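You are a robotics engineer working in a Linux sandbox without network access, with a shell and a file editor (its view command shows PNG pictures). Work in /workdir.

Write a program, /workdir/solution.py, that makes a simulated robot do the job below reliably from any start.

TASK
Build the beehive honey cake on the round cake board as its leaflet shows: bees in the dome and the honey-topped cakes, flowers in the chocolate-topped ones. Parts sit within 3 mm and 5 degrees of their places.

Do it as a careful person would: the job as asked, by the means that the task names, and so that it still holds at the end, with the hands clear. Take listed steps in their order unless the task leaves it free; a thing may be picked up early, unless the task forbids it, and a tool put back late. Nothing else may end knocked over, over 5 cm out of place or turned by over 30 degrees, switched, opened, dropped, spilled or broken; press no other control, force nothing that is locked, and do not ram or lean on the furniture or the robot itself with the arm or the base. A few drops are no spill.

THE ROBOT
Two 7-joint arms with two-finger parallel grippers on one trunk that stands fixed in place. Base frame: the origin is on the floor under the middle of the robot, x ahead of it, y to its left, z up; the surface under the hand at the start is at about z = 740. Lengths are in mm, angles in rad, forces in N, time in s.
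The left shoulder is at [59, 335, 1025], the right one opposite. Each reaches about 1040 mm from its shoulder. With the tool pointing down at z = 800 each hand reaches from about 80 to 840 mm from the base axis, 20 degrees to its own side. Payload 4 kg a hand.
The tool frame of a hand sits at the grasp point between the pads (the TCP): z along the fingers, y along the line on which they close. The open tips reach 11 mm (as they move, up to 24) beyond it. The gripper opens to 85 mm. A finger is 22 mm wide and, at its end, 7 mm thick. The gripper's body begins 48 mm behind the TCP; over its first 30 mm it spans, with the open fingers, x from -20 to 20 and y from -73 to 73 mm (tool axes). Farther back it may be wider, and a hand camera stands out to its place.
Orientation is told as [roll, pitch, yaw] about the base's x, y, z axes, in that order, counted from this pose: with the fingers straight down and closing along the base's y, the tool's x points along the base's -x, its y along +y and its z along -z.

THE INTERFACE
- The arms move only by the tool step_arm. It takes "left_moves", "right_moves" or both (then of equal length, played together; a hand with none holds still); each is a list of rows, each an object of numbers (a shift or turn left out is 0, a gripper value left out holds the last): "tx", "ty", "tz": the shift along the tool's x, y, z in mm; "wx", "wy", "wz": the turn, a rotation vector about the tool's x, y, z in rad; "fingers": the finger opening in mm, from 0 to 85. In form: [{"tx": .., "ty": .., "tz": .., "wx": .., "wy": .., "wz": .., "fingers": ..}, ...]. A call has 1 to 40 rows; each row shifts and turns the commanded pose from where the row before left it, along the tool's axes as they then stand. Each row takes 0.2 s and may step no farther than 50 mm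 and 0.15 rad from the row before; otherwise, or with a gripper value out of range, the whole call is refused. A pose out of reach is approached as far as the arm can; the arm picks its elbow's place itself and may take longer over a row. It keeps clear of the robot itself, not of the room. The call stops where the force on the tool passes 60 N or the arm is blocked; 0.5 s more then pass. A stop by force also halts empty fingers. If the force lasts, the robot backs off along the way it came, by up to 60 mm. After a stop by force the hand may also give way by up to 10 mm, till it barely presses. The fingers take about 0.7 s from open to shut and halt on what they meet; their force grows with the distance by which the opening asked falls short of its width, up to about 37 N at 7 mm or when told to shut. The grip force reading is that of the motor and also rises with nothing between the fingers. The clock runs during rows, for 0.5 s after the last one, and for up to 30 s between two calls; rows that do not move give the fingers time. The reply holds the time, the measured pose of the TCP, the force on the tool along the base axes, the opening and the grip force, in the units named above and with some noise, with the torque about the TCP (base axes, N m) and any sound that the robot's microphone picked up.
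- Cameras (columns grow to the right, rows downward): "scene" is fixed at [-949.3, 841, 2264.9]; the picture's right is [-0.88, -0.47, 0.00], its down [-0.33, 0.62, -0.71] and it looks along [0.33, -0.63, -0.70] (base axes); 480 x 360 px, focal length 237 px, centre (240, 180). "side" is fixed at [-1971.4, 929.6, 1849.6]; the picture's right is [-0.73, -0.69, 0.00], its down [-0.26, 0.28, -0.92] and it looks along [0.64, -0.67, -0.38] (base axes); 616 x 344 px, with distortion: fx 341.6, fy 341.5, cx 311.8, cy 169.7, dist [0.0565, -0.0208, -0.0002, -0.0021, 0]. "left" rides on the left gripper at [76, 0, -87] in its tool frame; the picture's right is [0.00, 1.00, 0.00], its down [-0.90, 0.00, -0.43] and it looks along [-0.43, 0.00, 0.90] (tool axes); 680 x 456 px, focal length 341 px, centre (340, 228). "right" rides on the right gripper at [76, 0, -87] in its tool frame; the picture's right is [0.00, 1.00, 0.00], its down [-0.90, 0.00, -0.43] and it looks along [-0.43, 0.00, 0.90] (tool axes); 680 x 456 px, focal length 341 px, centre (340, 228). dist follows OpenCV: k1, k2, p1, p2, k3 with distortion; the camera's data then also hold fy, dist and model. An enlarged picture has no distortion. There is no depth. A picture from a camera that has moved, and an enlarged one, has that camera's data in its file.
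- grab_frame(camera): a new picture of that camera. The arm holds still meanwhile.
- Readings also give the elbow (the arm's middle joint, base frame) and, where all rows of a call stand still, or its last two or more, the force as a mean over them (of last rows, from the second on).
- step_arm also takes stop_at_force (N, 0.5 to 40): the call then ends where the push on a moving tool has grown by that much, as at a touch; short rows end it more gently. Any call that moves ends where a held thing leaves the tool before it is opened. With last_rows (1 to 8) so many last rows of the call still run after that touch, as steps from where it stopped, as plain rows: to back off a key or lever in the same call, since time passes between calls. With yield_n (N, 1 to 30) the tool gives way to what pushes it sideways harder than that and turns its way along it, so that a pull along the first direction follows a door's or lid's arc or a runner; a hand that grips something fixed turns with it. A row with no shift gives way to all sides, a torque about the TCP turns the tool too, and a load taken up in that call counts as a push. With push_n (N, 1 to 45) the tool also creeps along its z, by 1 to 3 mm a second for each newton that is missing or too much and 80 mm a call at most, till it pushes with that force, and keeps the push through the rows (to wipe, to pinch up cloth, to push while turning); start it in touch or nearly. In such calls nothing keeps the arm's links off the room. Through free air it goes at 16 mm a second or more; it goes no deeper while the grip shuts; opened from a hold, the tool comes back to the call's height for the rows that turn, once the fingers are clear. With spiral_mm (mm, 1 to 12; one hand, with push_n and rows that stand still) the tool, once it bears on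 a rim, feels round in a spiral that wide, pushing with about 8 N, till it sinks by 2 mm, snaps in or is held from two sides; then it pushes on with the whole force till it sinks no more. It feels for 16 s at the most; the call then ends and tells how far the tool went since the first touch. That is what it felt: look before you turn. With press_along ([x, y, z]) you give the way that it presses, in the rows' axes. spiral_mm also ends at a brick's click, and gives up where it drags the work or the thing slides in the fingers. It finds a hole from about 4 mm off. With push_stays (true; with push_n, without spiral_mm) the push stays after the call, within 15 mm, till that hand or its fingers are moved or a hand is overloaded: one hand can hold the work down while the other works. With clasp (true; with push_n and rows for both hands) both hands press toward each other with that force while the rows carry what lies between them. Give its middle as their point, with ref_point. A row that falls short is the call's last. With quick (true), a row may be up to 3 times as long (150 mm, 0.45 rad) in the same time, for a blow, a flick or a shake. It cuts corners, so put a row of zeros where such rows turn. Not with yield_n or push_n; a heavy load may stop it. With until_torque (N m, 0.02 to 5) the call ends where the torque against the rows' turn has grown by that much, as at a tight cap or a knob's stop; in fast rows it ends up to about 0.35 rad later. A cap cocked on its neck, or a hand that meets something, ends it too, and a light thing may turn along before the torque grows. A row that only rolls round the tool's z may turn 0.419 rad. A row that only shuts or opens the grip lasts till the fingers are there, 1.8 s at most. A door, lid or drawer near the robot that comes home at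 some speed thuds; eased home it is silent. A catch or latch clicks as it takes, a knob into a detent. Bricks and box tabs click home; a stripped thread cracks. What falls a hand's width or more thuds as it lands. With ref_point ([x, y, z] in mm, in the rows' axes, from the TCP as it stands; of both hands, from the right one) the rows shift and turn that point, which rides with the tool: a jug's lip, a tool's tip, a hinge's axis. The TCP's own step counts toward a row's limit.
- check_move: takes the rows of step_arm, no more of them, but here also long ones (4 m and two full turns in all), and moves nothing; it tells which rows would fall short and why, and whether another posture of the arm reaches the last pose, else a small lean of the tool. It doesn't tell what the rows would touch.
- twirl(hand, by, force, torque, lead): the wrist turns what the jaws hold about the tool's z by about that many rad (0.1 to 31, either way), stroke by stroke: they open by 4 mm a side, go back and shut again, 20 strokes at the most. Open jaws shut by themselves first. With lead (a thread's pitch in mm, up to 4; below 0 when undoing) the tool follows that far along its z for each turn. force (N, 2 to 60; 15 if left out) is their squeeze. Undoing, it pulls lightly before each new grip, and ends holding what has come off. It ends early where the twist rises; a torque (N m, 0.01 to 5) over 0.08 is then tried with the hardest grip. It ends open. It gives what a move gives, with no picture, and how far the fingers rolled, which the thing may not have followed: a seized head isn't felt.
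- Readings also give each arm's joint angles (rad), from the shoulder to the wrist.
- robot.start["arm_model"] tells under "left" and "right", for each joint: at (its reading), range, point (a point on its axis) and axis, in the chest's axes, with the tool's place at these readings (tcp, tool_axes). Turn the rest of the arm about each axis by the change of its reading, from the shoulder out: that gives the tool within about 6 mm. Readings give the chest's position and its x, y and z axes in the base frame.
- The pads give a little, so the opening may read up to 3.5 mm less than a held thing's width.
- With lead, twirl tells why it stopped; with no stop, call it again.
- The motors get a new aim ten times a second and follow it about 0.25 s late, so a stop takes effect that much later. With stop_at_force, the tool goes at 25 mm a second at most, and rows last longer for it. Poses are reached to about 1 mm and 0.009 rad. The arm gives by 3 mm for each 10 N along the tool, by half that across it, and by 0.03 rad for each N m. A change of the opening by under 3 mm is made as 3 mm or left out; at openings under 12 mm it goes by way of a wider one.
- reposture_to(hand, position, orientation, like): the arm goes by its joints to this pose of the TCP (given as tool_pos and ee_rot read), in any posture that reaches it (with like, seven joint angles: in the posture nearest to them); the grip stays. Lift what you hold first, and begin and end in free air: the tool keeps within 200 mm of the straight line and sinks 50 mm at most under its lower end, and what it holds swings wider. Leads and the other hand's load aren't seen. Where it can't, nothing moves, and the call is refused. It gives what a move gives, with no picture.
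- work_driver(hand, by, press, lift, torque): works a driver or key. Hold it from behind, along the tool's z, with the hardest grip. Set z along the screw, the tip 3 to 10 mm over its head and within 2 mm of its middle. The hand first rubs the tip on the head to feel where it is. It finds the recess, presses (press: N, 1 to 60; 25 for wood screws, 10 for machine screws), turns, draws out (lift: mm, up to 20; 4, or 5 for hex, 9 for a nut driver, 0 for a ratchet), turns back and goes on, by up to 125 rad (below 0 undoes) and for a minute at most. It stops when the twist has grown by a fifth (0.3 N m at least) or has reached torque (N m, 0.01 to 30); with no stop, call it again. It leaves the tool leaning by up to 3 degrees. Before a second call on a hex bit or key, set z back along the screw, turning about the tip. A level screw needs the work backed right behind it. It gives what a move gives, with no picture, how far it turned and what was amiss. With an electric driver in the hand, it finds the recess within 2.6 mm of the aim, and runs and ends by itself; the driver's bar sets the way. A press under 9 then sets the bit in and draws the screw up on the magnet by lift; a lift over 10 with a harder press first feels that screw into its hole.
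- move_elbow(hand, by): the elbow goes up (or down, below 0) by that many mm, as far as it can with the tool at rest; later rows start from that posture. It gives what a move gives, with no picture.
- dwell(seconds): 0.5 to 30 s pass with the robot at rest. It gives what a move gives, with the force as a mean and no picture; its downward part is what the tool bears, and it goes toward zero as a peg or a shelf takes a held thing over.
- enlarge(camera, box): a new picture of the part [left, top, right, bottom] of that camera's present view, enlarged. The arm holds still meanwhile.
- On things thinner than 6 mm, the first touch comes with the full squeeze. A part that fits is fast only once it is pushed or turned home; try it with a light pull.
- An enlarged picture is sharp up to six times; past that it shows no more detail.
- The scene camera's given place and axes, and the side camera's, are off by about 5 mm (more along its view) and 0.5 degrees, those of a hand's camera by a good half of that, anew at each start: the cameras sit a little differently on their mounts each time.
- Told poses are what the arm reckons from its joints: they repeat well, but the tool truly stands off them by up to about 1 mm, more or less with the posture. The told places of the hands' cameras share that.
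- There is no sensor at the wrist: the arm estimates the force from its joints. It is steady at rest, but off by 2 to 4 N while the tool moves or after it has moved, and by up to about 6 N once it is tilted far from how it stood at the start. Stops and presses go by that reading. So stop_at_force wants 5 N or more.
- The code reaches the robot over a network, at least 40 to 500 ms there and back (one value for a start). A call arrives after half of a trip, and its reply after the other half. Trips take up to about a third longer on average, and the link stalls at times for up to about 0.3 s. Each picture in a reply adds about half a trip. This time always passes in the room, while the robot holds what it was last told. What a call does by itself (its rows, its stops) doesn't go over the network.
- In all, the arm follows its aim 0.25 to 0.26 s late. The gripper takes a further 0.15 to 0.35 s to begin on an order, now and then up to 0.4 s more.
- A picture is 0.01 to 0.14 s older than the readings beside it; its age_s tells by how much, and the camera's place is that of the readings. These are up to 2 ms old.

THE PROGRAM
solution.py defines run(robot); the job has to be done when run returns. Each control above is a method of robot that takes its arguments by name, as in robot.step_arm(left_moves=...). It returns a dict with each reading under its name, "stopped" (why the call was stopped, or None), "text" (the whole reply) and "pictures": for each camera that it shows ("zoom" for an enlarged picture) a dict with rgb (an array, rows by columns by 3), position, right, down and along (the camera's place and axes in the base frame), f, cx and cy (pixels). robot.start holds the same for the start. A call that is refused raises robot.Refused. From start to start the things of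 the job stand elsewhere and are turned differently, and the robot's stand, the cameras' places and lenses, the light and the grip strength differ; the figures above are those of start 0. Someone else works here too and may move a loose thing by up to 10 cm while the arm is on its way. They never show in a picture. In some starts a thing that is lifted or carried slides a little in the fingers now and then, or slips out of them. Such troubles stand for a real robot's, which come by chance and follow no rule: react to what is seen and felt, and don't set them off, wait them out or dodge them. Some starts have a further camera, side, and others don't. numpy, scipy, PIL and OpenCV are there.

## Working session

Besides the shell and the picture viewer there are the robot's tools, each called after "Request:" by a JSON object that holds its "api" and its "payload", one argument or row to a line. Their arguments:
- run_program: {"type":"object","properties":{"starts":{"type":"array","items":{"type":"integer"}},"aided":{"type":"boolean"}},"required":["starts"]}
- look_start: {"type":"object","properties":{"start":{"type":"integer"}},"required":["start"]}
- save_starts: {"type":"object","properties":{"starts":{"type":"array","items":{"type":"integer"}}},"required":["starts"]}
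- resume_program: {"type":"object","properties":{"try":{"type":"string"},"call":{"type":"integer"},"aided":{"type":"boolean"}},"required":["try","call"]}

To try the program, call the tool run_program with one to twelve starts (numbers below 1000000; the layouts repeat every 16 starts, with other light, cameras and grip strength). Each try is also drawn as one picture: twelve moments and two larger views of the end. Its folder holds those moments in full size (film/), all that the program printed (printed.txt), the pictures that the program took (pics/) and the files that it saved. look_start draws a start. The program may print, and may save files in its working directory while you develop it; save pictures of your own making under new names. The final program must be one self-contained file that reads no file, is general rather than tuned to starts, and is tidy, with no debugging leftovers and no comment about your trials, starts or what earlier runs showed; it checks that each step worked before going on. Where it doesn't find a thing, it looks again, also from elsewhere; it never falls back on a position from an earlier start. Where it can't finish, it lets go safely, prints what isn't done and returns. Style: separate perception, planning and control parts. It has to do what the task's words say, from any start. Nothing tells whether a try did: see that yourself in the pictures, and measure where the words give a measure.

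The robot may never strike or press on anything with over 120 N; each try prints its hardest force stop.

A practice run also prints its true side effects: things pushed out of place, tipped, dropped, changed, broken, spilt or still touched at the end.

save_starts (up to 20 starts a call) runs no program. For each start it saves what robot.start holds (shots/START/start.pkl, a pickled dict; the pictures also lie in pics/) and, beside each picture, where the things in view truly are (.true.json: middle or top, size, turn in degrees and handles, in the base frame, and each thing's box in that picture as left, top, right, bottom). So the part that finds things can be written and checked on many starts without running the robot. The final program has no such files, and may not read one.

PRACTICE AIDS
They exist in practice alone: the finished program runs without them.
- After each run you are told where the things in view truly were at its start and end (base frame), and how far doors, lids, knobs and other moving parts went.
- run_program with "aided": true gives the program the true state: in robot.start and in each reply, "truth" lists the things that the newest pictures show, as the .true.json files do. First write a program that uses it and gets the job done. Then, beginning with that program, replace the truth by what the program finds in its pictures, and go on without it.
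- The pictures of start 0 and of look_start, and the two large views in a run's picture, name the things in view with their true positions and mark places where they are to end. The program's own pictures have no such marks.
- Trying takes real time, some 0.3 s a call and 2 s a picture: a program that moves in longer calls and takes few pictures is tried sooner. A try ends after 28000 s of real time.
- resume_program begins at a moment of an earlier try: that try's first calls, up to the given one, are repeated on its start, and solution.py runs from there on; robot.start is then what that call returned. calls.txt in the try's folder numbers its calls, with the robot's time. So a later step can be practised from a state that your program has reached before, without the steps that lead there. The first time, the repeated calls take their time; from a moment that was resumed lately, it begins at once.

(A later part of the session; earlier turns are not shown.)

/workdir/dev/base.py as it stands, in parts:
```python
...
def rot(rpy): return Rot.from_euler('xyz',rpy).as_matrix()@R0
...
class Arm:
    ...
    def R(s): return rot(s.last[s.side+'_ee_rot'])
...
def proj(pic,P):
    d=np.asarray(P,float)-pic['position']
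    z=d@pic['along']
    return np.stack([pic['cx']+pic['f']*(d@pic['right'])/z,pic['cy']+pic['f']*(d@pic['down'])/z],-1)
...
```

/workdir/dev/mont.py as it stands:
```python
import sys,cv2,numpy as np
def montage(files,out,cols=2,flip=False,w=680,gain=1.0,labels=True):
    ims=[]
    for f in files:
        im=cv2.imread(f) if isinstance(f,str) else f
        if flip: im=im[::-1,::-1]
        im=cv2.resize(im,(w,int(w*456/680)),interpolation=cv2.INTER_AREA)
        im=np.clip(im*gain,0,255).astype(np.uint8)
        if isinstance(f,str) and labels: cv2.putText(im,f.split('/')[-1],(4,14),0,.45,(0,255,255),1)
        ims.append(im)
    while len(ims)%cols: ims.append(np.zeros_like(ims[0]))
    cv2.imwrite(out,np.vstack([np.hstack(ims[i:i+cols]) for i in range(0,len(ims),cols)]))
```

```bash
cd /workdir; cut -c1-330 runs/006_start0/printed.txt | head -72; ls runs/006_start0/*.pkl | wc -l
```

```text
{'stopped': None, 'text': 'every row is in reach', 'every row is in reach': ''}
{'stopped': None, 'text': 'right hand would fall short: row 1 (row 1: joint 4 at its end (1 is at the shoulder); short by 207.0 mm and 0.0 rad; no clear posture reaches the last pose from here)', 'right hand would fall short': 'row 1 (row 1: joint 4 at its end (1 is at the shoulder); short by 207.0 mm and 0.0 rad; no clear postu
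{'stopped': None, 'text': 'right hand would fall short: row 1 (row 1: joint 6, 7 at its end (1 is at the shoulder); short by 1.0 mm and 1.257 rad; another posture of the arm reaches the last pose)', 'right hand would fall short': 'row 1 (row 1: joint 6, 7 at its end (1 is at the shoulder); short by 1.0 mm and 1.257 rad; another 
{'stopped': None, 'text': 'right hand would fall short: row 1 (row 1: the arm would meet the other arm; short by 83.0 mm and 0.0 rad; no clear posture reaches the last pose from here; it does with the tool turned by [0.524, 0.0, 0.0] rad about the base axes)', 'right hand would fall short': 'row 1 (row 1: the arm would meet the 
{} [ 507.  -196.6  989. ] [0.002, -0.002, 0.0] [0.0, -0.1, -0.2]
{} [ 507.  -196.6  989. ] [0.002, -0.002, 0.0] [0.1, -0.2, -0.2]
{'tx': 0.3} [ 507.  -196.6  989. ] [0.002, -0.002, 0.0] [0.1, -0.1, -0.2]
{'tx': 0.3} [ 507.  -196.6  989. ] [0.002, -0.002, 0.0] [0.1, -0.1, -0.2]
{'tx': 0.3} [ 506.  -197.2  988.9] [0.002, -0.002, 0.0] [-0.1, 0.4, 0.3]
{'tx': 0.3} [ 506.1 -197.1  988.8] [0.002, -0.002, 0.0] [-0.1, 0.3, 0.2]
{'tx': 0.3} [ 505.5 -196.2  988.9] [0.002, -0.002, 0.0] [0.2, 0.3, -0.6]
{'tx': -0.3} [ 505.6 -196.3  989. ] [0.002, -0.002, 0.0] [0.2, 0.3, -0.5]
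{'tx': -0.3} [ 506.1 -197.1  989.2] [0.002, -0.002, 0.0] [-0.4, 0.4, 0.7]
{'tx': -0.3} [ 506.  -197.   989.1] [0.002, -0.002, 0.0] [-0.4, 0.4, 0.6]
{'tx': -0.3} [ 506.8 -196.5  989.1] [0.002, -0.002, 0.0] [-0.7, 0.9, -0.4]
{'tx': -0.3} [ 506.7 -196.5  989. ] [0.002, -0.002, 0.0] [-0.7, 0.9, -0.4]
{'ty': 1} [ 506.4 -195.6  988.9] [0.002, -0.002, 0.0] [-0.9, 0.4, 0.7]
{'ty': 1} [ 507.  -194.6  989.2] [0.002, 0.0, -0.002] [-0.2, 1.4, 0.3]
{'ty': 1} [ 506.9 -194.3  989.4] [0.002, -0.002, 0.0] [-0.2, 0.5, 0.4]
{'ty': -1} [ 506.8 -194.3  989.3] [0.002, -0.002, 0.0] [-0.2, 0.5, 0.3]
{'ty': -1} [ 507.3 -195.3  989.4] [0.002, -0.002, -0.002] [-0.2, 0.4, 1.0]
{'ty': -1} [ 507.  -196.6  988.8] [0.002, -0.002, 0.0] [0.3, -0.3, 0.7]
{'tz': 0.5} [ 507.  -196.6  988.9] [0.002, -0.002, 0.0] [0.3, -0.2, 0.7]
{'tz': 0.5} [ 506.7 -196.5  988. ] [0.002, -0.002, 0.0] [0.5, -0.2, 1.6]
{'tz': 0.5} [ 506.7 -196.5  988.1] [0.002, -0.002, 0.0] [0.5, -0.2, 1.6]
{'tz': -0.5} [ 506.7 -196.5  988.1] [0.002, -0.002, 0.0] [0.5, -0.2, 1.6]
{'tz': -0.5} [ 506.7 -196.5  988.1] [0.002, -0.002, 0.0] [0.5, -0.1, 1.6]
{'tz': -0.5} [ 506.7 -196.5  989. ] [0.002, -0.002, 0.0] [0.6, -0.3, 0.7]
{'tz': 30} [ 507.2 -196.3  959.1] [0.002, 0.0, -0.002] [-0.7, 0.7, 1.2]
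{} [ 507.1 -196.5  959.4] [0.002, -0.002, 0.0] [-0.9, 0.5, 0.8]
{} [ 507.1 -196.5  959.3] [0.002, -0.002, 0.0] [-0.8, 0.5, 0.8]
{'tz': -30} [ 506.7 -196.7  989.4] [0.002, -0.002, 0.0] [0.1, 0.7, 1.5]
{} [ 506.8 -196.7  988.9] [0.002, -0.002, 0.0] [0.0, 0.8, 1.8]
{'wy': 0.005} [ 506.8 -196.8  989. ] [0.002, -0.002, 0.0] [0.0, 0.7, 1.7]
{'wy': 0.005} [ 507.  -196.8  989.1] [-0.004, 0.007, 0.0] [0.1, 1.9, 1.1]
{'wy': -0.01} [ 506.7 -196.6  988.9] [0.002, 0.0, 0.0] [0.5, 0.4, 0.8]
tr right [ 400. -450. 1000.] err [-0.6 -0.3 -0.7] [ 0.004 -0.003 -0.004] q [-0.586, 0.19, -0.283, 1.813, 0.052, 1.143, 0.923] pred [ -0.68   1.18 458.74] elb [121.9, -377.9, 1437.9] None
tr left [653.  95. 960.] err [ 0.1  0.1 -0.6] [0.005 0.003 0.002] q [0.178, 0.958, -0.653, 0.738, 0.524, 1.564, 2.339] pred [  2.43   1.52 685.72] elb [398.1, 276.2, 1269.9] None
tr left [653.  95. 960.] err [ 0.3 -0.1  1.6] [-0.004 -0.002 -0.001] q [0.244, 0.909, -0.4, 0.754, 0.312, 1.517, 1.058] pred [  1.06   1.52 685.72] elb [382.0, 255.9, 1285.0] None
tr left [653.  95. 960.] err [-0.8 -0.1 -0.4] [-0.002  0.     0.003] q [0.342, 0.881, -0.093, 0.77, 0.07, 1.494, -0.41] pred [-5.1000e-01  1.5200e+00  6.8572e+02] elb [367.0, 226.1, 1293.0] None
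tr left [653.  95. 960.] err [ 1.4 -0.6  0.3] [ 0.002 -0.002 -0.004] q [0.422, 0.881, 0.134, 0.763, -0.101, 1.501, -1.684] pred [ -1.87   1.52 685.72] elb [359.2, 202.2, 1292.1] None
tr left [572.  95. 955.] err [-0.5  0.6 -0. ] [ 0.002  0.005 -0.005] q [0.538, 0.447, -0.019, 1.695, 0.391, 0.656, -0.819] pred [ -1.15   0.8  495.19] elb [219.1, 242.0, 1403.9] None
tr left [491.  95. 921.] err [ 0.3 -0.2 -0.1] [-0.005 -0.004  0.   ] q [1.686, 0.707, 1.141, 2.34, -0.127, -0.222, -0.757] pred [ -2.55   1.   316.47] elb [36.9, 53.1, 1341.0] None
tr left [653. 257. 921.] err [-0.8  0.9 -0.8] [0.007 0.002 0.005] q [-0.161, 0.958, 0.264, 1.145, 2.103, -1.56, -0.923] pred [  2.     1.33 622.84] elb [400.0, 391.0, 1265.2] None
tr left [497. 141. 849.] err [-0.4  0.4  1.4] [-0.003 -0.001 -0.004] q [1.395, 0.852, 0.897, 2.473, -0.087, -0.604, -0.833] pred [ -2.88   1.12 274.25] elb [124.2, 17.0, 1298.0] None
tr left [542. 141. 875.] err [ 0.5 -0.8 -1.6] [-0.002 -0.001  0.004] q [0.716, 0.497, 0.304, 1.976, 0.199, 0.291, -0.66] pred [ -1.46   0.58 419.95] elb [216.9, 201.1, 1393.9] None
tr left [408. 364. 941.] err [0.  0.1 0.8] [ 0.004  0.002 -0.001] q [-0.031, -0.035, 0.145, 2.47, -0.461, 0.188, 0.611] pred [ -0.84   0.27 262.54] elb [46.0, 334.8, 1445.1] None
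tr left [704. 300. 941.] err [-0.4  0.2  1.8] [-0.003  0.001  0.002] q [0.232, 0.562, 0.271, 1.609, -0.286, 0.454, 0.182] pred [ -0.63   0.53 518.29] elb [280.9, 282.9, 1380.1] None
tr left [795. 448. 941.] err [ 0.8 -0.7 -0.9] [-0.008  0.005 -0.003] q [-0.138, 0.784, 0.138, 1.173, -0.34, 0.681, 0.421] pred [-1.0000e-02  6.7000e-01  6.1373e+02] elb [353.9, 377.0, 1322.0] None
tr left [561. 476. 941.] err [ 0.5  0.3 -0.9] [ 0.01  -0.004  0.001] q [-0.513, 0.351, -0.141, 1.986, -0.469, 0.323, 0.805] pred [5.0000e-02 3.2000e-01 4.1123e+02] elb [183.0, 405.0, 1420.0] None
tr left [617. 360. 847.] err [-17.6  37.7  29.9] [-0.768 -0.5   -0.683] q [-0.065, 1.229, 0.168, 0.433, -0.073, 2.051, -1.97] pred [ -3.08   2.64 838.34] elb [456.0, 360.9, 1165.1] None
tr left [458. 519. 862.] err [-0.5 -0.8  0.4] [ 0.003 -0.002 -0.001] q [-1.281, 1.475, -1.103, 1.094, 0.099, 1.686, 2.005] pred [  2.47   1.78 624.23] elb [170.9, 732.9, 1070.9] None
tr left [ 450.  250. 1000.] err [ 0.7  0.2 -0.2] [-0.002 -0.005  0.006] q [-0.517, 0.431, -1.018, 1.689, 0.387, 1.234, 1.045] pred [  1.16   1.21 490.96] elb [205.0, 422.0, 1409.0] None
tr left [ 500.   19. 1039.] err [-0.7 -0.  -0.1] [ 0.001  0.005 -0.003] q [-0.649, 2.042, -1.672, 1.801, -0.124, 0.527, 1.976] pred [  2.94   1.72 458.42] elb [353.0, 567.9, 839.1] None
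tr right [ 500. -200. 1000.] err [-0.1  0.1 -1.4] [-0.004 -0.     0.002] q [0.421, 0.396, 0.195, 1.52, -0.077, 1.234, -0.213] pred [5.4000e-01 1.2700e+00 5.4189e+02] elb [211.1, -268.0, 1413.0] None
grip 85 gap 85.1 force 0.1 F [-0.3, 1.2, 1.7] None 119.6
tr right [ 500. -200. 1000.] err [-0.2  0.   0. ] [ 0.003  0.002 -0.   ] q [0.178, 0.401, -0.154, 1.508, 0.059, 1.236, 1.232] pred [ -1.03   1.27 541.89] elb [221.9, -306.0, 1411.9] None
grip 85 gap 85.1 force 0.0 F [0.4, 0.2, 1.2] None 124.9
tr right [ 500. -200. 1000.] err [-0.1  0.3  0.1] [-0.002 -0.     0.002] q [0.183, 0.401, -0.152, 1.508, 0.065, 1.236, 1.229] pred [ -1.03   1.27 541.89] elb [221.9, -306.0, 1411.9] None
grip 45 gap 45.1 force 0.1 F [-0.8, 0.4, 1.1] None 128.6
tr right [ 500. -200. 1000.] err [-0.1  0.3  0.1] [-0.002 -0.     0.002] q [0.183, 0.401, -0.152, 1.508, 0.065, 1.236, 1.229] pred [ -1.03   1.27 541.89] elb [221.9, -306.0, 1411.9] None
grip 20 gap 20.0 force 0.0 F [-0.9, 0.4, 1.0] None 132.3
tr left [ 400.  450. 1000.] err [ 0.  -0.4 -0.7] [ 0.002 -0.002 -0.003] q [-1.105, 0.309, -0.979, 1.799, 0.279, 1.178, 0.684] pred [  0.68   1.18 458.74] elb [107.9, 442.9, 1427.0] None
grip 85 gap 85.1 force 0.0 F [-0.5, 0.2, -0.1] None 140.1
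tr right [610.  50. 960.] err [ 0.4 -0.8  0.7] [0.    0.001 0.001] q [0.52, 1.03, -0.38, 0.494, 0.325, 1.649, 2.246] pred [ -2.25   1.66 715.27] elb [375.0, -157.0, 1243.9] None
tr right [610.  50. 960.] err [-0.3  1.  -0.7] [ 0.004 -0.    -0.004] q [0.559, 1.012, -0.194, 0.508, 0.161, 1.628, 0.915] pred [ -0.88   1.66 715.27] elb [365.0, -146.1, 1249.1] None
tr right [610.  50. 960.] err [0.1 0.3 0.3] [-0.003 -0.002  0.004] q [0.611, 1.005, 0.031, 0.503, -0.021, 1.634, -0.592] pred [6.9000e-01 1.6600e+00 7.1527e+02] elb [354.0, -130.0, 1249.9] None
tr right [610.  50. 960.] err [-0.4 -0.3  0.2] [ 0.    -0.002 -0.001] q [0.654, 0.997, 0.222, 0.524, -0.187, 1.628, -1.904] pred [  2.05   1.66 715.27] elb [344.1, -119.1, 1252.0] None
tr right [572.  95. 955.] err [-0.1  0.6 -0. ] [-0.003  0.001  0.002] q [0.909, 0.712, 0.129, 1.215, 0.298, 0.932, -0.963] pred [  1.23   1.06 610.34] elb [234.3, -115.9, 1342.9] None
tr right [491.  95. 921.] err [ 0.6 -0.3  0.4] [ 0.002  0.006 -0.004] q [1.646, 0.791, 0.787, 1.789, 0.763, 0.407, -1.815] pred [  2.25   1.09 476.92] elb [44.0, -28.0, 1318.2] None
tr right [653. -67. 921.] err [-0.3  0.   0.6] [-0.004 -0.004 -0.001] q [0.255, 0.929, 0.449, 1.265, 1.843, -1.419, -1.004] pred [ -1.89   1.05 600.64] elb [388.9, -250.1, 1274.9] None
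tr right [ 756. -430.  874.] err [-0.1  0.4 -1.2] [ 0.006  0.004 -0.003] q [0.305, 0.986, 1.014, 1.346, 1.927, -0.956, -2.225] pred [1.1000e-01 6.0000e-01 5.8252e+02] elb [400.0, -231.0, 1253.2] None
45
```

```bash
cd /workdir
grep -n "commanded" runs/006_start0/printed.txt | cut -c1-700 | head -3
cat > dev/u.py <<'E'
import pickle,cv2,numpy as np,sys
sys.path.insert(0,'/workdir/dev')
from mont import montage
from base import rot,proj
def ld(n,run='006_start0'): return pickle.load(open(f'/workdir/runs/{run}/{n}.pkl','rb'))
def bgr(n,run='006_start0'): return ld(n,run)['pic']['rgb'][...,::-1].copy()
E
python3 -c "
from dev.u import *
ims=[]
for i in range(4):
    d=ld('hand%d'%i);im=(255*(bgr('hand%d'%i)/255.)**.55).astype(np.uint8);r=d['r']
    p=np.array(r['right_tool_pos']);R=rot(r['right_ee_rot'])
    ax=0 if i==0 else 1
    ax=0 if abs(R[0,0])>.5 else 1
    for a in range(-120,121,20):
        for z in range(-200,41,20):
            q=np.zeros(3);q[ax]=a;q[2]=z
            u,v=proj(d['pic'],p+R@q)
            cv2.circle(im,(int(u),int(v)),3 if a%100==0 and z%100==0 else 1,(0,0,255) if a==0 or z==0 else (0,255,0),-1)
    ims.append(im)
montage(ims,'view/a.png',2)
"
```

```text
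75:tr right [ 675. -216.  864.] err [ 9.5  7.7 29.4] [ 0.578  0.128 -0.154] q [1.091, 2.068, 1.96, 2.225, 0.353, -1.339, 3.068] pred [ -3.11   1.5  342.65] elb [242.2, -11.1, 818.8] stopped in row 2 (right hand): the arm was blocked (forearm on something outside); the commanded pose is now the measured one
```

View /workdir/view/a.png

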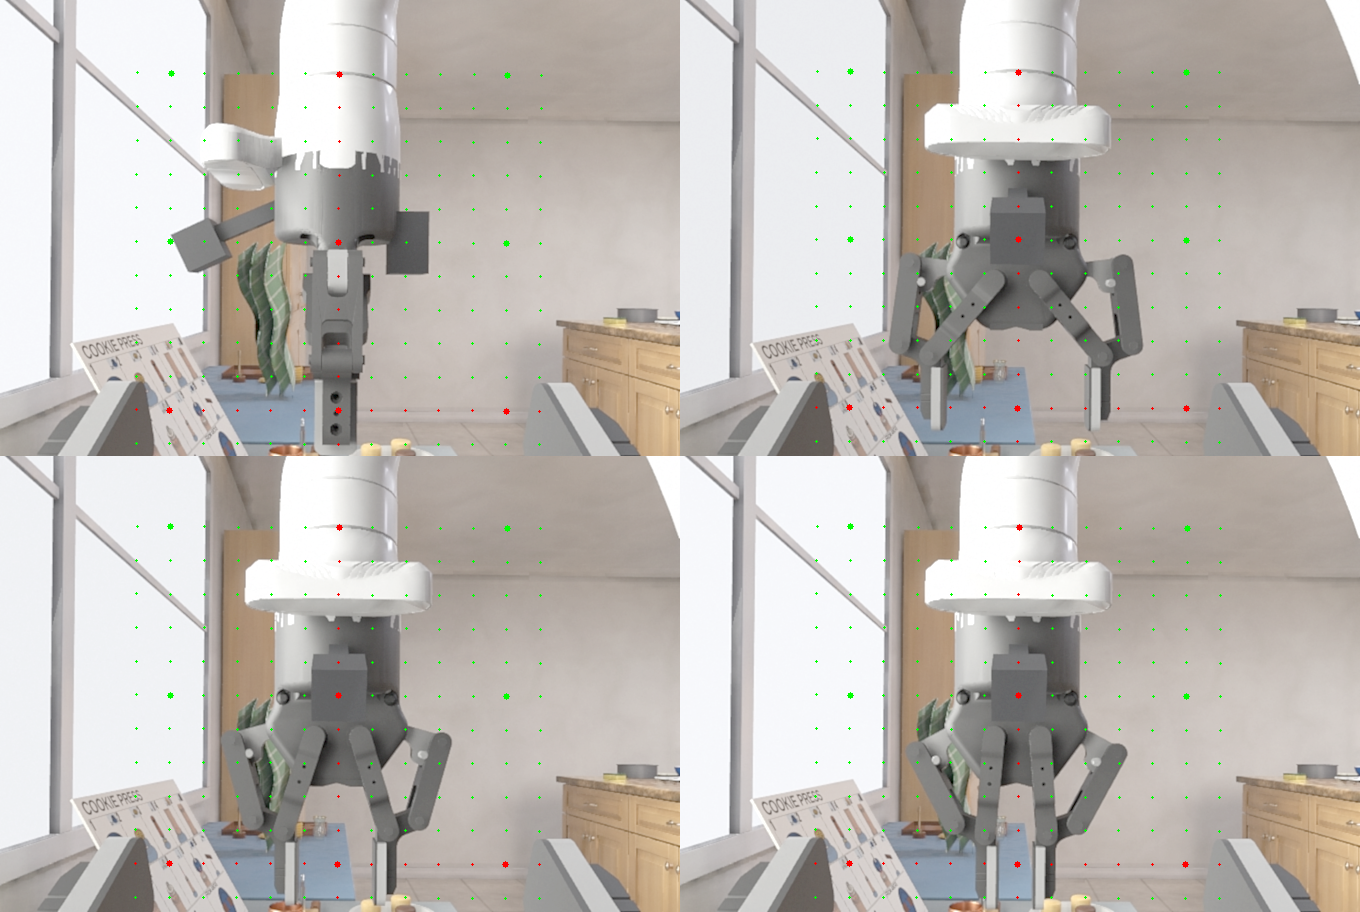

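```bash
cd /workdir
python3 -c "
from dev.u import *
import pickle
from scipy.spatial.transform import Rotation as Rot
for s in (0,1,2,6,12):
  d=pickle.load(open(f'shots/{s}/start.pkl','rb'))
  for h in ('left','right'):
    m=d['arm_model'][h];p=d['pictures'][h];R=np.array(m['tool_axes']).T
    print(s,h,np.round(R.T@(p['position']-d[h+'_tool_pos']),2),np.round(R.T@p['along'],4),np.round(R.T@p['right'],4),d['chest axes'][0])
montage([bgr(n) for n in ('r740','r741','r581','door1','pk0','pk1','honey0','dome0','flower0','rack2','r88','bl2')],'view/a.png',3,True,w=560,gain=1.2)
"
```

```text
0 left [ 76.68  -0.85 -86.12] [-4.314e-01 -9.000e-04  9.021e-01] [0.0011 1.     0.0014] [1.0, 0.0, 0.0]
0 right [ 76.3   -1.74 -86.69] [-4.313e-01 -9.000e-04  9.022e-01] [0.001  1.     0.0015] [1.0, 0.0, 0.0]
1 left [ 76.51  -0.84 -86.28] [-0.4298 -0.0013  0.9029] [-1.0e-04  1.0e+00  1.5e-03] [1.0, 0.0004, 0.0]
1 right [ 76.47  -1.55 -86.53] [-0.4295 -0.0016  0.903 ] [-5.0e-04  1.0e+00  1.5e-03] [1.0, 0.0004, 0.0]
2 left [ 75.43  -0.54 -85.98] [-0.4304  0.      0.9027] [1.2e-03 1.0e+00 7.0e-04] [1.0, 0.0004, 0.0]
2 right [ 74.66  -0.64 -86.54] [-4.301e-01 -6.000e-04  9.028e-01] [0.0012 1.     0.0011] [1.0, 0.0004, 0.0]
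6 left [ 76.44   0.73 -86.15] [-4.307e-01  3.000e-04  9.026e-01] [ 1.e-04  1.e+00 -3.e-04] [1.0, 0.0, 0.0]
6 right [ 76.66   1.68 -86.75] [-0.4305 -0.      0.9026] [3.e-04 1.e+00 3.e-04] [1.0, 0.0, 0.0]
12 left [ 77.01  -0.37 -86.3 ] [-4.317e-01 -3.000e-04  9.020e-01] [-4.e-04  1.e+00  2.e-04] [1.0, 0.0004, 0.0]
12 right [ 77.33  -0.89 -86.46] [-4.316e-01 -3.000e-04  9.021e-01] [-3.e-04  1.e+00  2.e-04] [1.0, 0.0004, 0.0]
```

View /workdir/view/a.png

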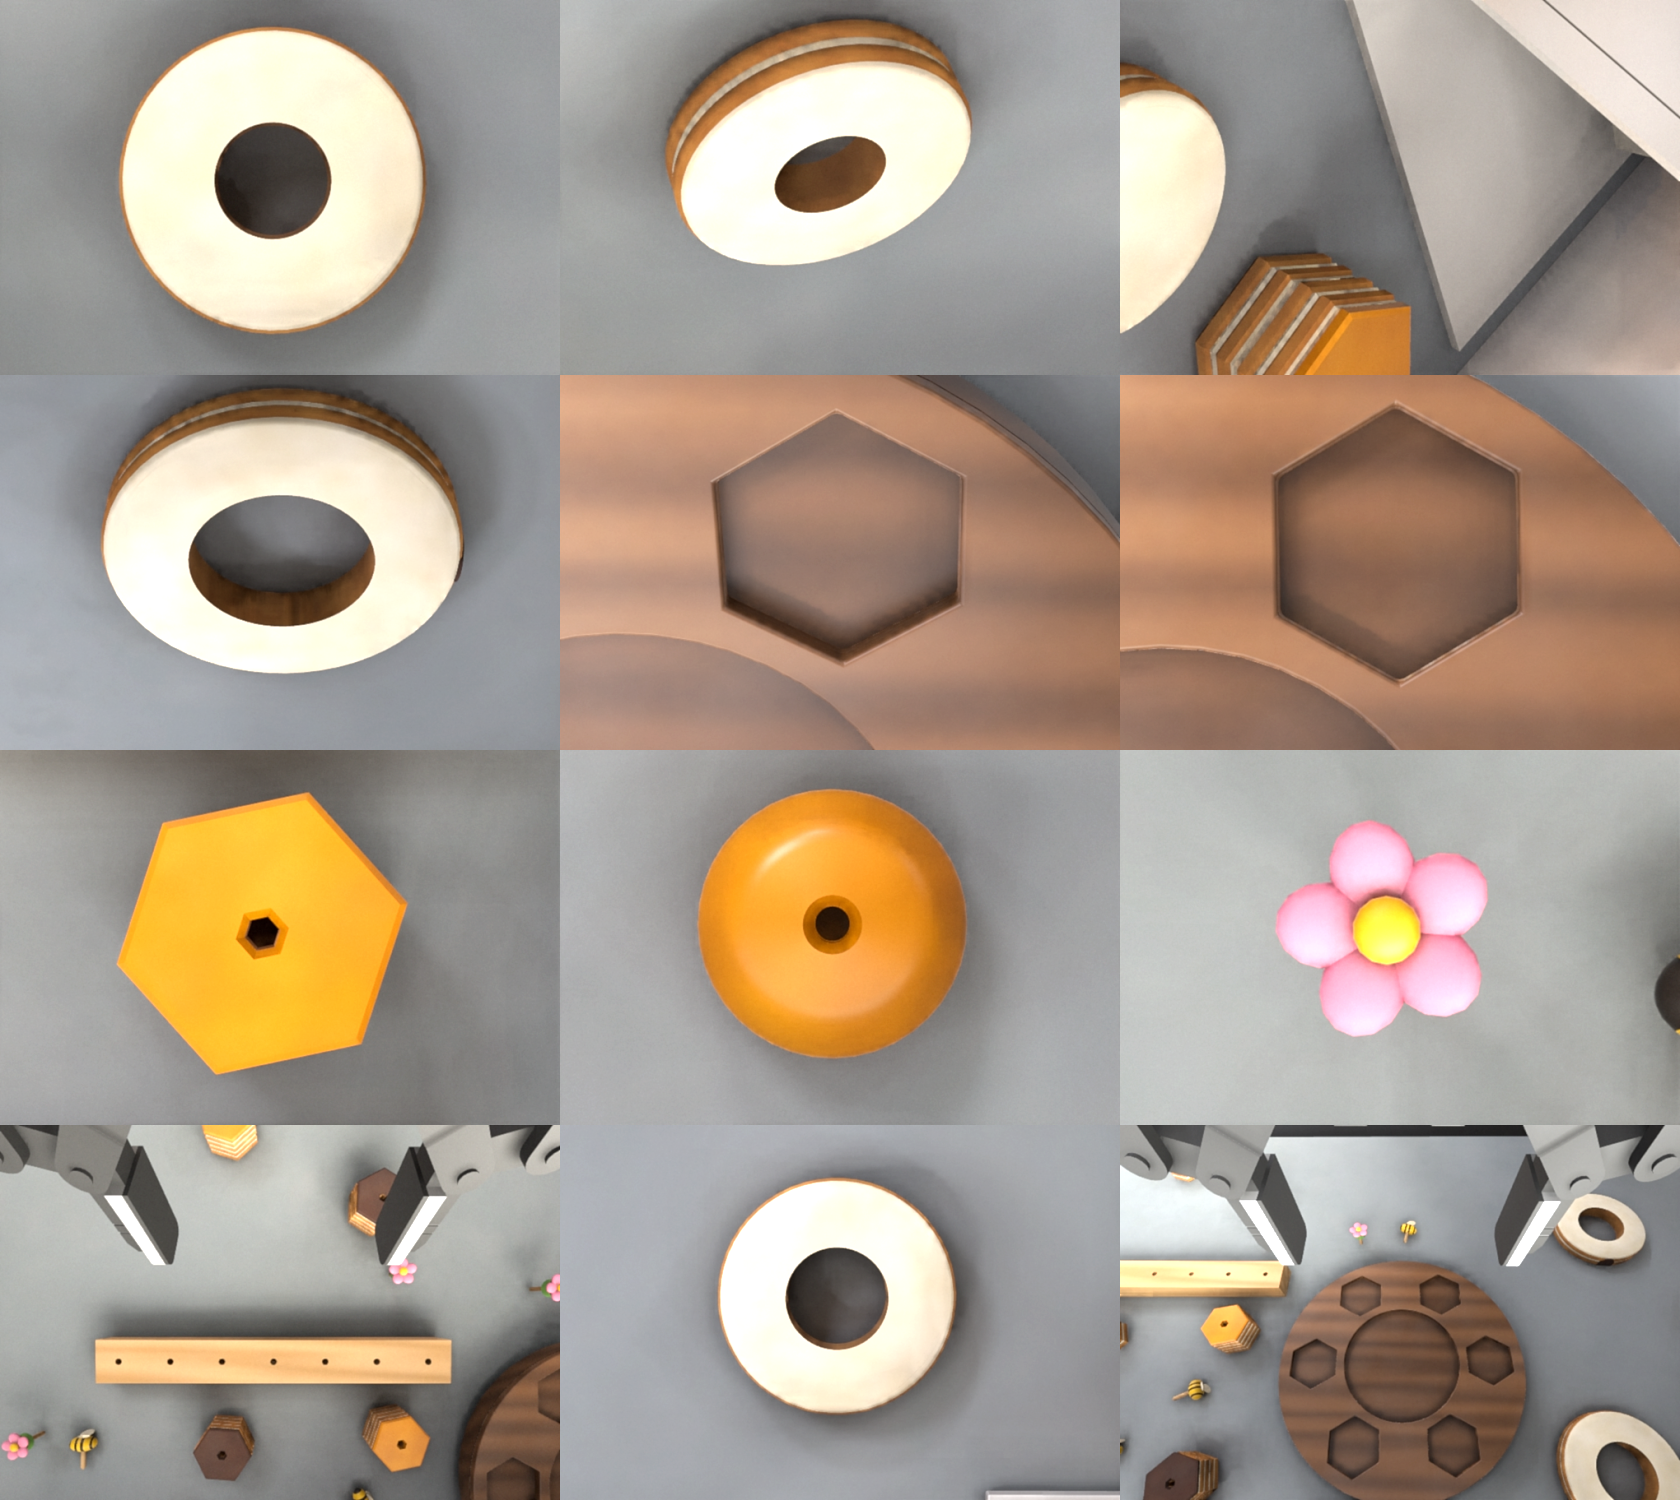

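```bash
cd /workdir; python3 -c "import matplotlib; print(matplotlib.__version__)"; cat > dev/colstat.py <<'E'
from dev.u import *
import json
S={}
def add(k,c): S.setdefault(k,[]).append(c)
for s in range(16):
    d=pickle.load(open(f'shots/{s}/start.pkl','rb'))
    for h in('left','right'):
        p=d['pictures'][h];im=cv2.GaussianBlur(p['rgb'].astype(np.float32),(0,0),.7)+4
        L=np.log(im);top=L[:280].reshape(-1,3)
        g=top[np.abs(top[:,0]-top[:,2]+.1)<.2];tab=np.median(g-g[:,1:2],0)+np.median(g[:,1])
        add('tabraw',tab-tab[1]+[0,0,0]);N=L-tab
        for q in N[:280:40,::60].reshape(-1,3):
            if abs(q[0]-q[2])<.15: add('table',q)
        def smp(k,P):
            u,v=proj(p,P)
            if 3<u<677 and 3<v<280 or (240<u<440 and 0<v<420): add(k,N[int(v),int(u)])
        for t in json.load(open(f'shots/{s}/pics/000_{h}.true.json'))['things']:
            c=np.array(t['centre']);n=t['name'];z=t['foot_top_z'][1]
            for a in np.arange(0,6.28,1.2566)+np.radians(t['yaw']):
                e=np.array([np.cos(a),np.sin(a),0]);c[2]=z
                if 'layer' in n: smp('cream',c+e*(t['size'][0]/2-13))
                elif 'honey' in n: smp('honey',c+e*12)
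                elif 'choc' in n: smp('choc',c+e*12)
                elif 'dome' in n: smp('dome',c+e*11-[0,0,3])
                elif 'board' in n: smp('board',c+e*66);smp('board',c+e*30)
                elif 'flower' in n: smp('pink',c+e*7-[0,0,2])
        if h=='right':
            m=(N[...,0]-N[...,2]>.3)&(N[...,0]>.1);n,lab,st,cen=cv2.connectedComponentsWithStats(m.astype(np.uint8))
            i=1+np.argmax(st[1:,2]);mm=cv2.erode((lab==i).astype(np.uint8),np.ones((7,7)))>0
            for q in N[mm][::300]: add('rack',q)
for k,v in S.items():
    v=np.array(v);f=lambda a:np.round(np.percentile(a,[1,10,50,90,99]),2)
    print(k.ljust(6),len(v),'rg',f(v[:,0]-v[:,1]),'gb',f(v[:,1]-v[:,2]),'R',f(v[:,0]))
E
PYTHONPATH=. python3 dev/colstat.py; python3 -c "
from dev.u import *
for n in ('r740','honey0','dome0','flower0','bee0','choc0','rack0','rack2','br2','finA','r88','bl2','door1'):
    im=ld(n)['pic']['rgb'].astype(np.float32);c=im[:120,:120].reshape(-1,3);print(n,np.median(c,0),(im-cv2.GaussianBlur(im,(0,0),3))[20:100,20:100].std((0,1)).round(2))
"
```

```text
r740 [133. 135. 135.] [1.2  1.19 1.18]
honey0 [110. 110. 110.] [1.24 1.24 1.24]
dome0 [142. 144. 145.] [1.21 1.2  1.21]
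flower0 [140. 141. 137.] [1.24 1.26 1.27]
bee0 [158. 160. 158.] [1.2  1.21 1.19]
choc0 [168. 168. 166.] [1.2  1.21 1.19]
rack0 [152. 153. 151.] [1.22 1.23 1.21]
rack2 [81. 60. 47.] [4.44 3.78 3.38]
br2 [88. 86. 86.] [4.7  5.42 6.27]
finA [162. 164. 160.] [1.19 1.2  1.2 ]
r88 [122. 121. 123.] [0.88 0.89 0.9 ]
bl2 [102. 102. 104.] [13.12 13.12 12.62]
door1 [125. 128. 132.] [0.81 0.8  0.8 ]Traceback (most recent call last):
  File "<string>", line 1, in <module>
    import matplotlib; print(matplotlib.__version__)
    ^^^^^^^^^^^^^^^^^
ModuleNotFoundError: No module named 'matplotlib'
Traceback (most recent call last):
  File "/workdir/dev/colstat.py", line 1, in <module>
    from dev.u import *
  File "/workdir/dev/u.py", line 1, in <module>
    import pickle,cv2,numpy as np,sys
ModuleNotFoundError: No module named 'cv2'
```

```bash
cd /workdir; echo $PYTHONPATH; python3 -m dev.colstat
```

```text
tabraw 32 rg [-0.1  -0.06 -0.02  0.01  0.04] gb [-0.06 -0.04 -0.01  0.04  0.05] R [-0.1  -0.06 -0.02  0.01  0.04]
table  2090 rg [-0.02 -0.01 -0.    0.01  0.05] gb [-0.02 -0.01  0.    0.01  0.04] R [-0.65 -0.28  0.    0.15  0.37]
board  234 rg [0.13 0.16 0.24 0.36 0.4 ] gb [0.04 0.08 0.14 0.3  0.36] R [-0.82 -0.43 -0.1   0.14  0.22]
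cream  288 rg [-0.01  0.04  0.08  0.1   0.11] gb [-0.03  0.06  0.13  0.16  0.19] R [0.08 0.26 0.42 0.54 0.66]
honey  235 rg [0.03 0.11 0.38 0.45 0.5 ] gb [0.26 0.32 0.66 1.39 1.87] R [-0.03  0.19  0.39  0.6   0.82]
dome   77 rg [-0.    0.13  0.4   0.48  0.55] gb [-0.01  0.21  0.64  1.28  1.47] R [-0.29  0.06  0.27  0.48  0.79]
choc   234 rg [0.14 0.28 0.3  0.33 0.35] gb [0.05 0.1  0.12 0.14 0.16] R [-0.9  -0.62 -0.39 -0.24 -0.06]
pink   95 rg [-0.    0.11  0.37  0.5   0.52] gb [-0.16 -0.14 -0.1   0.15  0.65] R [-0.02  0.08  0.38  0.64  0.78]
rack   384 rg [0.09 0.13 0.24 0.26 0.28] gb [0.25 0.27 0.32 0.37 0.41] R [0.3  0.32 0.39 0.48 0.54]
```

```bash
cd /workdir; mkdir -p src
cat > src/00_geometry.py <<'E'
"""Builds the beehive honey cake on its board, in the order of the leaflet.

The file has six parts: geometry, the kit, perception, planning, control and the job.
Lengths are in mm, angles in rad, forces in N; poses are 4 x 4 matrices in the base frame.
"""
import itertools
from collections import namedtuple
from dataclasses import dataclass, field

import cv2
import numpy as np
from scipy.optimize import least_squares
from scipy.spatial import cKDTree
from scipy.spatial.transform import Rotation

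# ======================================================================================
# Geometry
# ======================================================================================

X, Y, Z = np.eye(3)
TAU = 2 * np.pi
norm = np.linalg.norm
inv = np.linalg.inv


def unit(vectors):
    vectors = np.asarray(vectors, float)
    return vectors / np.maximum(norm(vectors, axis=-1, keepdims=True), 1e-12)


def spin(vector):
    """Rotation matrix of a rotation vector."""
    return cv2.Rodrigues(np.asarray(vector, float))[0]


def spin_vector(rotation):
    return Rotation.from_matrix(rotation[:3, :3]).as_rotvec()


def frame(position=(0, 0, 0), rotation=np.eye(3)):
    pose = np.eye(4)
    pose[:3, :3], pose[:3, 3] = rotation, position
    return pose


def level(position, yaw=0.0):
    return frame(position, spin(yaw * Z))


def shifted(pose, shift):
    return frame(pose[:3, 3] + shift, pose[:3, :3])


def apply(pose, points):
    return np.asarray(points, float) @ pose[:3, :3].T + pose[:3, 3]


def wrap(angle, period=TAU):
    return (angle + period / 2) % period - period / 2


def heading(angles):
    """Level unit vectors at these angles from the x axis."""
    angles = np.asarray(angles, float)
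    return np.stack([np.cos(angles), np.sin(angles), np.zeros_like(angles)], -1)


def around(count):
    return np.arange(count) * TAU / count


def swing(source, target):
    """Rotation vector of the shortest turn from one direction to another."""
    axis = np.cross(source, target)
    return unit(axis) * np.arctan2(norm(axis), source @ target)


def tilt_of(pose):
    return np.arccos(np.clip(pose[2, 2], -1, 1))


def yaw_of(pose):
    """The part of a pose's rotation that is a turn about z."""
    return np.arctan2(pose[1, 0] - pose[0, 1], pose[0, 0] + pose[1, 1])


def flat_distance(a, b):
    return norm(np.asarray(a)[..., :2] - np.asarray(b)[..., :2], axis=-1)


def corners(xs, ys, zs):
    return np.array(list(itertools.product(xs, ys, zs)), float)


E
cat > dev/m1.py <<'E'
# first calibration + dimensions from blobs / radial edge scans
from dev.u import *
exec(open('src/00_geometry.py').read())
def campose(p): return frame(p['position'],Rotation.from_matrix(np.c_[p['right'],p['down'],p['along']]).as_matrix())
def pj(p,C,P):
    q=apply(inv(campose(p)@C),P);return q[...,:2]/q[...,2:]*p['f']+[p['cx']-.5,p['cy']-.5],q[...,2]
def samp(im,uv): return cv2.remap(im,uv[...,0].astype(np.float32),uv[...,1].astype(np.float32),cv2.INTER_CUBIC)
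def match(p,C,P,T,O,ch,rad):
    uv,z=pj(p,C,P);t=unit(pj(p,C,P+.1*T)[0]-uv);n=np.c_[t[:,1],-t[:,0]];n*=np.sign(((pj(p,C,P+.1*O)[0]-uv)*n).sum(1))[:,None]
    r=rad*p['f']/z.mean();s=np.arange(-r-1,r+1.01,.5)
    pr=samp(cv2.GaussianBlur(ch,(0,0),.7),uv[:,None]+s[None,:,None]*n[:,None]);g=-(pr[:,2:]-pr[:,:-2]);k=np.clip(g.argmax(1),1,g.shape[1]-2);i=np.arange(len(k))
    d=(g[i,k-1]-g[i,k+1])/2/np.minimum(g[i,k-1]-2*g[i,k]+g[i,k+1],-1e-6)
    m=uv+(s[k+1]+.5*np.clip(d,-1,1))[:,None]*n
    full=(uv-[p['cx'],p['cy']])/p['f']*341.3+[340,228]
    ok=(uv>8).all(1)&(uv<[672,448]).all(1)&((full[:,1]<275)|(abs(full[:,0]-340)<95))&(z>0)
    return m,n,ok,z
def lum(p): return p['rgb'][...,1].astype(np.float32)
def D(x): return frame(x[:3],spin(x[3:6]))
def warm(p):
    a=np.log(p['rgb'].astype(np.float32)+4);return np.clip(a[...,0]-a[...,2],-.1,.25)
if __name__=='__main__':
    out={}
    for hand,names,rings in (('left',['bl%d'%i for i in range(7)]+['r116','r110','r100','r88','door1'],[[458,364,29],[754,300,26],[845,448,23],[611,476,19]]),('right',['br%d'%i for i in range(7)]+['r740','r741'],[[458,364,29],[754,300,26],[788,-430,14]])):
        pics=[ld(n)['pic'] for n in names]
        nr=len(rings)
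        x=np.r_[np.zeros(6),756,np.ravel(rings),653,95,766,np.radians(-89),92,23,59]
        e=heading(around(60));tt=np.cross(Z,e)
        def model(x,k):
            if k<nr:
                c=x[7+3*k:10+3*k];return np.r_[c[:2],x[6]]+c[2]*e,tt,-e
            b=x[7+3*nr:];B=level(b[:3],b[3])
            if k==nr: return b[:3]+b[6]*e,tt,-e
            nn=np.repeat(heading(around(6)),6,0);t=np.cross(Z,nn);P=nn*b[5]+t*np.tile(np.linspace(-9,9,6),6)[:,None]+heading((k-nr)*TAU/6)*b[4]
            return apply(B,P),t@B[:3,:3].T,-nn@B[:3,:3].T
        for rad in (9,5,3,2,2):
            obs=[]
            for j,p in enumerate(pics):
                for k in range(nr+7):
                    P,T,O=model(x,k)
                    if pj(p,D(x),P)[1].min()<50: continue
                    m,n,ok,z=match(p,D(x),P,T,O,lum(p),rad)
                    if ok.mean()>.7: obs.append((j,k,m,n,ok,z))
            def res(x,each=False):
                r=[(((pj(pics[j],D(x),model(x,k)[0])[0]-m)*n).sum(1)*z/pics[j]['f'])[ok] for j,k,m,n,ok,z in obs]
                return r if each else np.concatenate(r+[(x-x0)*.01])
            x0=x.copy();x=least_squares(res,x,loss='cauchy',f_scale=rad/4,x_scale='jac').x
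        print(hand,np.round(x[:3],2),np.round(np.degrees(x[3:6]),2),np.round(x[6:],2))
        print(' '.join('%s/%d:%.2f'%(names[o[0]],o[1],np.sqrt(np.mean(r**2))) for o,r in zip(obs,res(x,True)) if o[1]<=nr+1))
        out[hand]=D(x)
    pickle.dump(out,open('dev/cal0.pkl','wb'))
E
python3 -m dev.m1
```

```text
left [-1.29 -0.92 -3.59] [ 0.15  0.45 -0.23] [755.41 458.22 362.86  29.84 753.42 299.02  26.61 844.5  447.54  22.65
 610.39 475.1   18.69 652.54  94.49 765.06  -1.55  90.9   23.05  59.55]
bl0/4:0.15 bl0/5:0.27 bl1/3:0.49 bl1/4:0.19 bl1/5:0.21 bl2/4:0.27 bl2/5:0.20 bl3/4:0.23 bl3/5:0.31 bl4/1:0.20 bl4/4:0.16 bl4/5:0.23 bl5/1:0.31 bl5/2:0.29 bl5/4:0.27 bl5/5:0.28 bl6/4:0.21 bl6/5:0.25 r116/0:0.12 r110/1:0.26 r100/2:0.17 r88/3:0.12 door1/0:0.13
right [-1.52  0.64  1.21] [ 0.5  -0.06 -0.19] [ 756.19  458.04  360.41   29.16  753.74  299.15   26.51  788.89 -431.74
   13.88  653.3    93.8   765.27   -1.54   91.24   23.12   59.77]
br0/1:0.14 br0/3:0.19 br0/4:0.35 br1/3:0.27 br1/4:0.42 br2/3:0.20 br3/0:0.19 br3/3:0.28 br3/4:0.28 br4/1:0.35 br4/3:0.38 br4/4:0.51 br5/1:0.20 br5/3:0.24 br5/4:0.37 br6/0:0.20 br6/1:0.21 br6/3:0.51 br6/4:0.43 r740/2:0.09 r741/2:0.14
```

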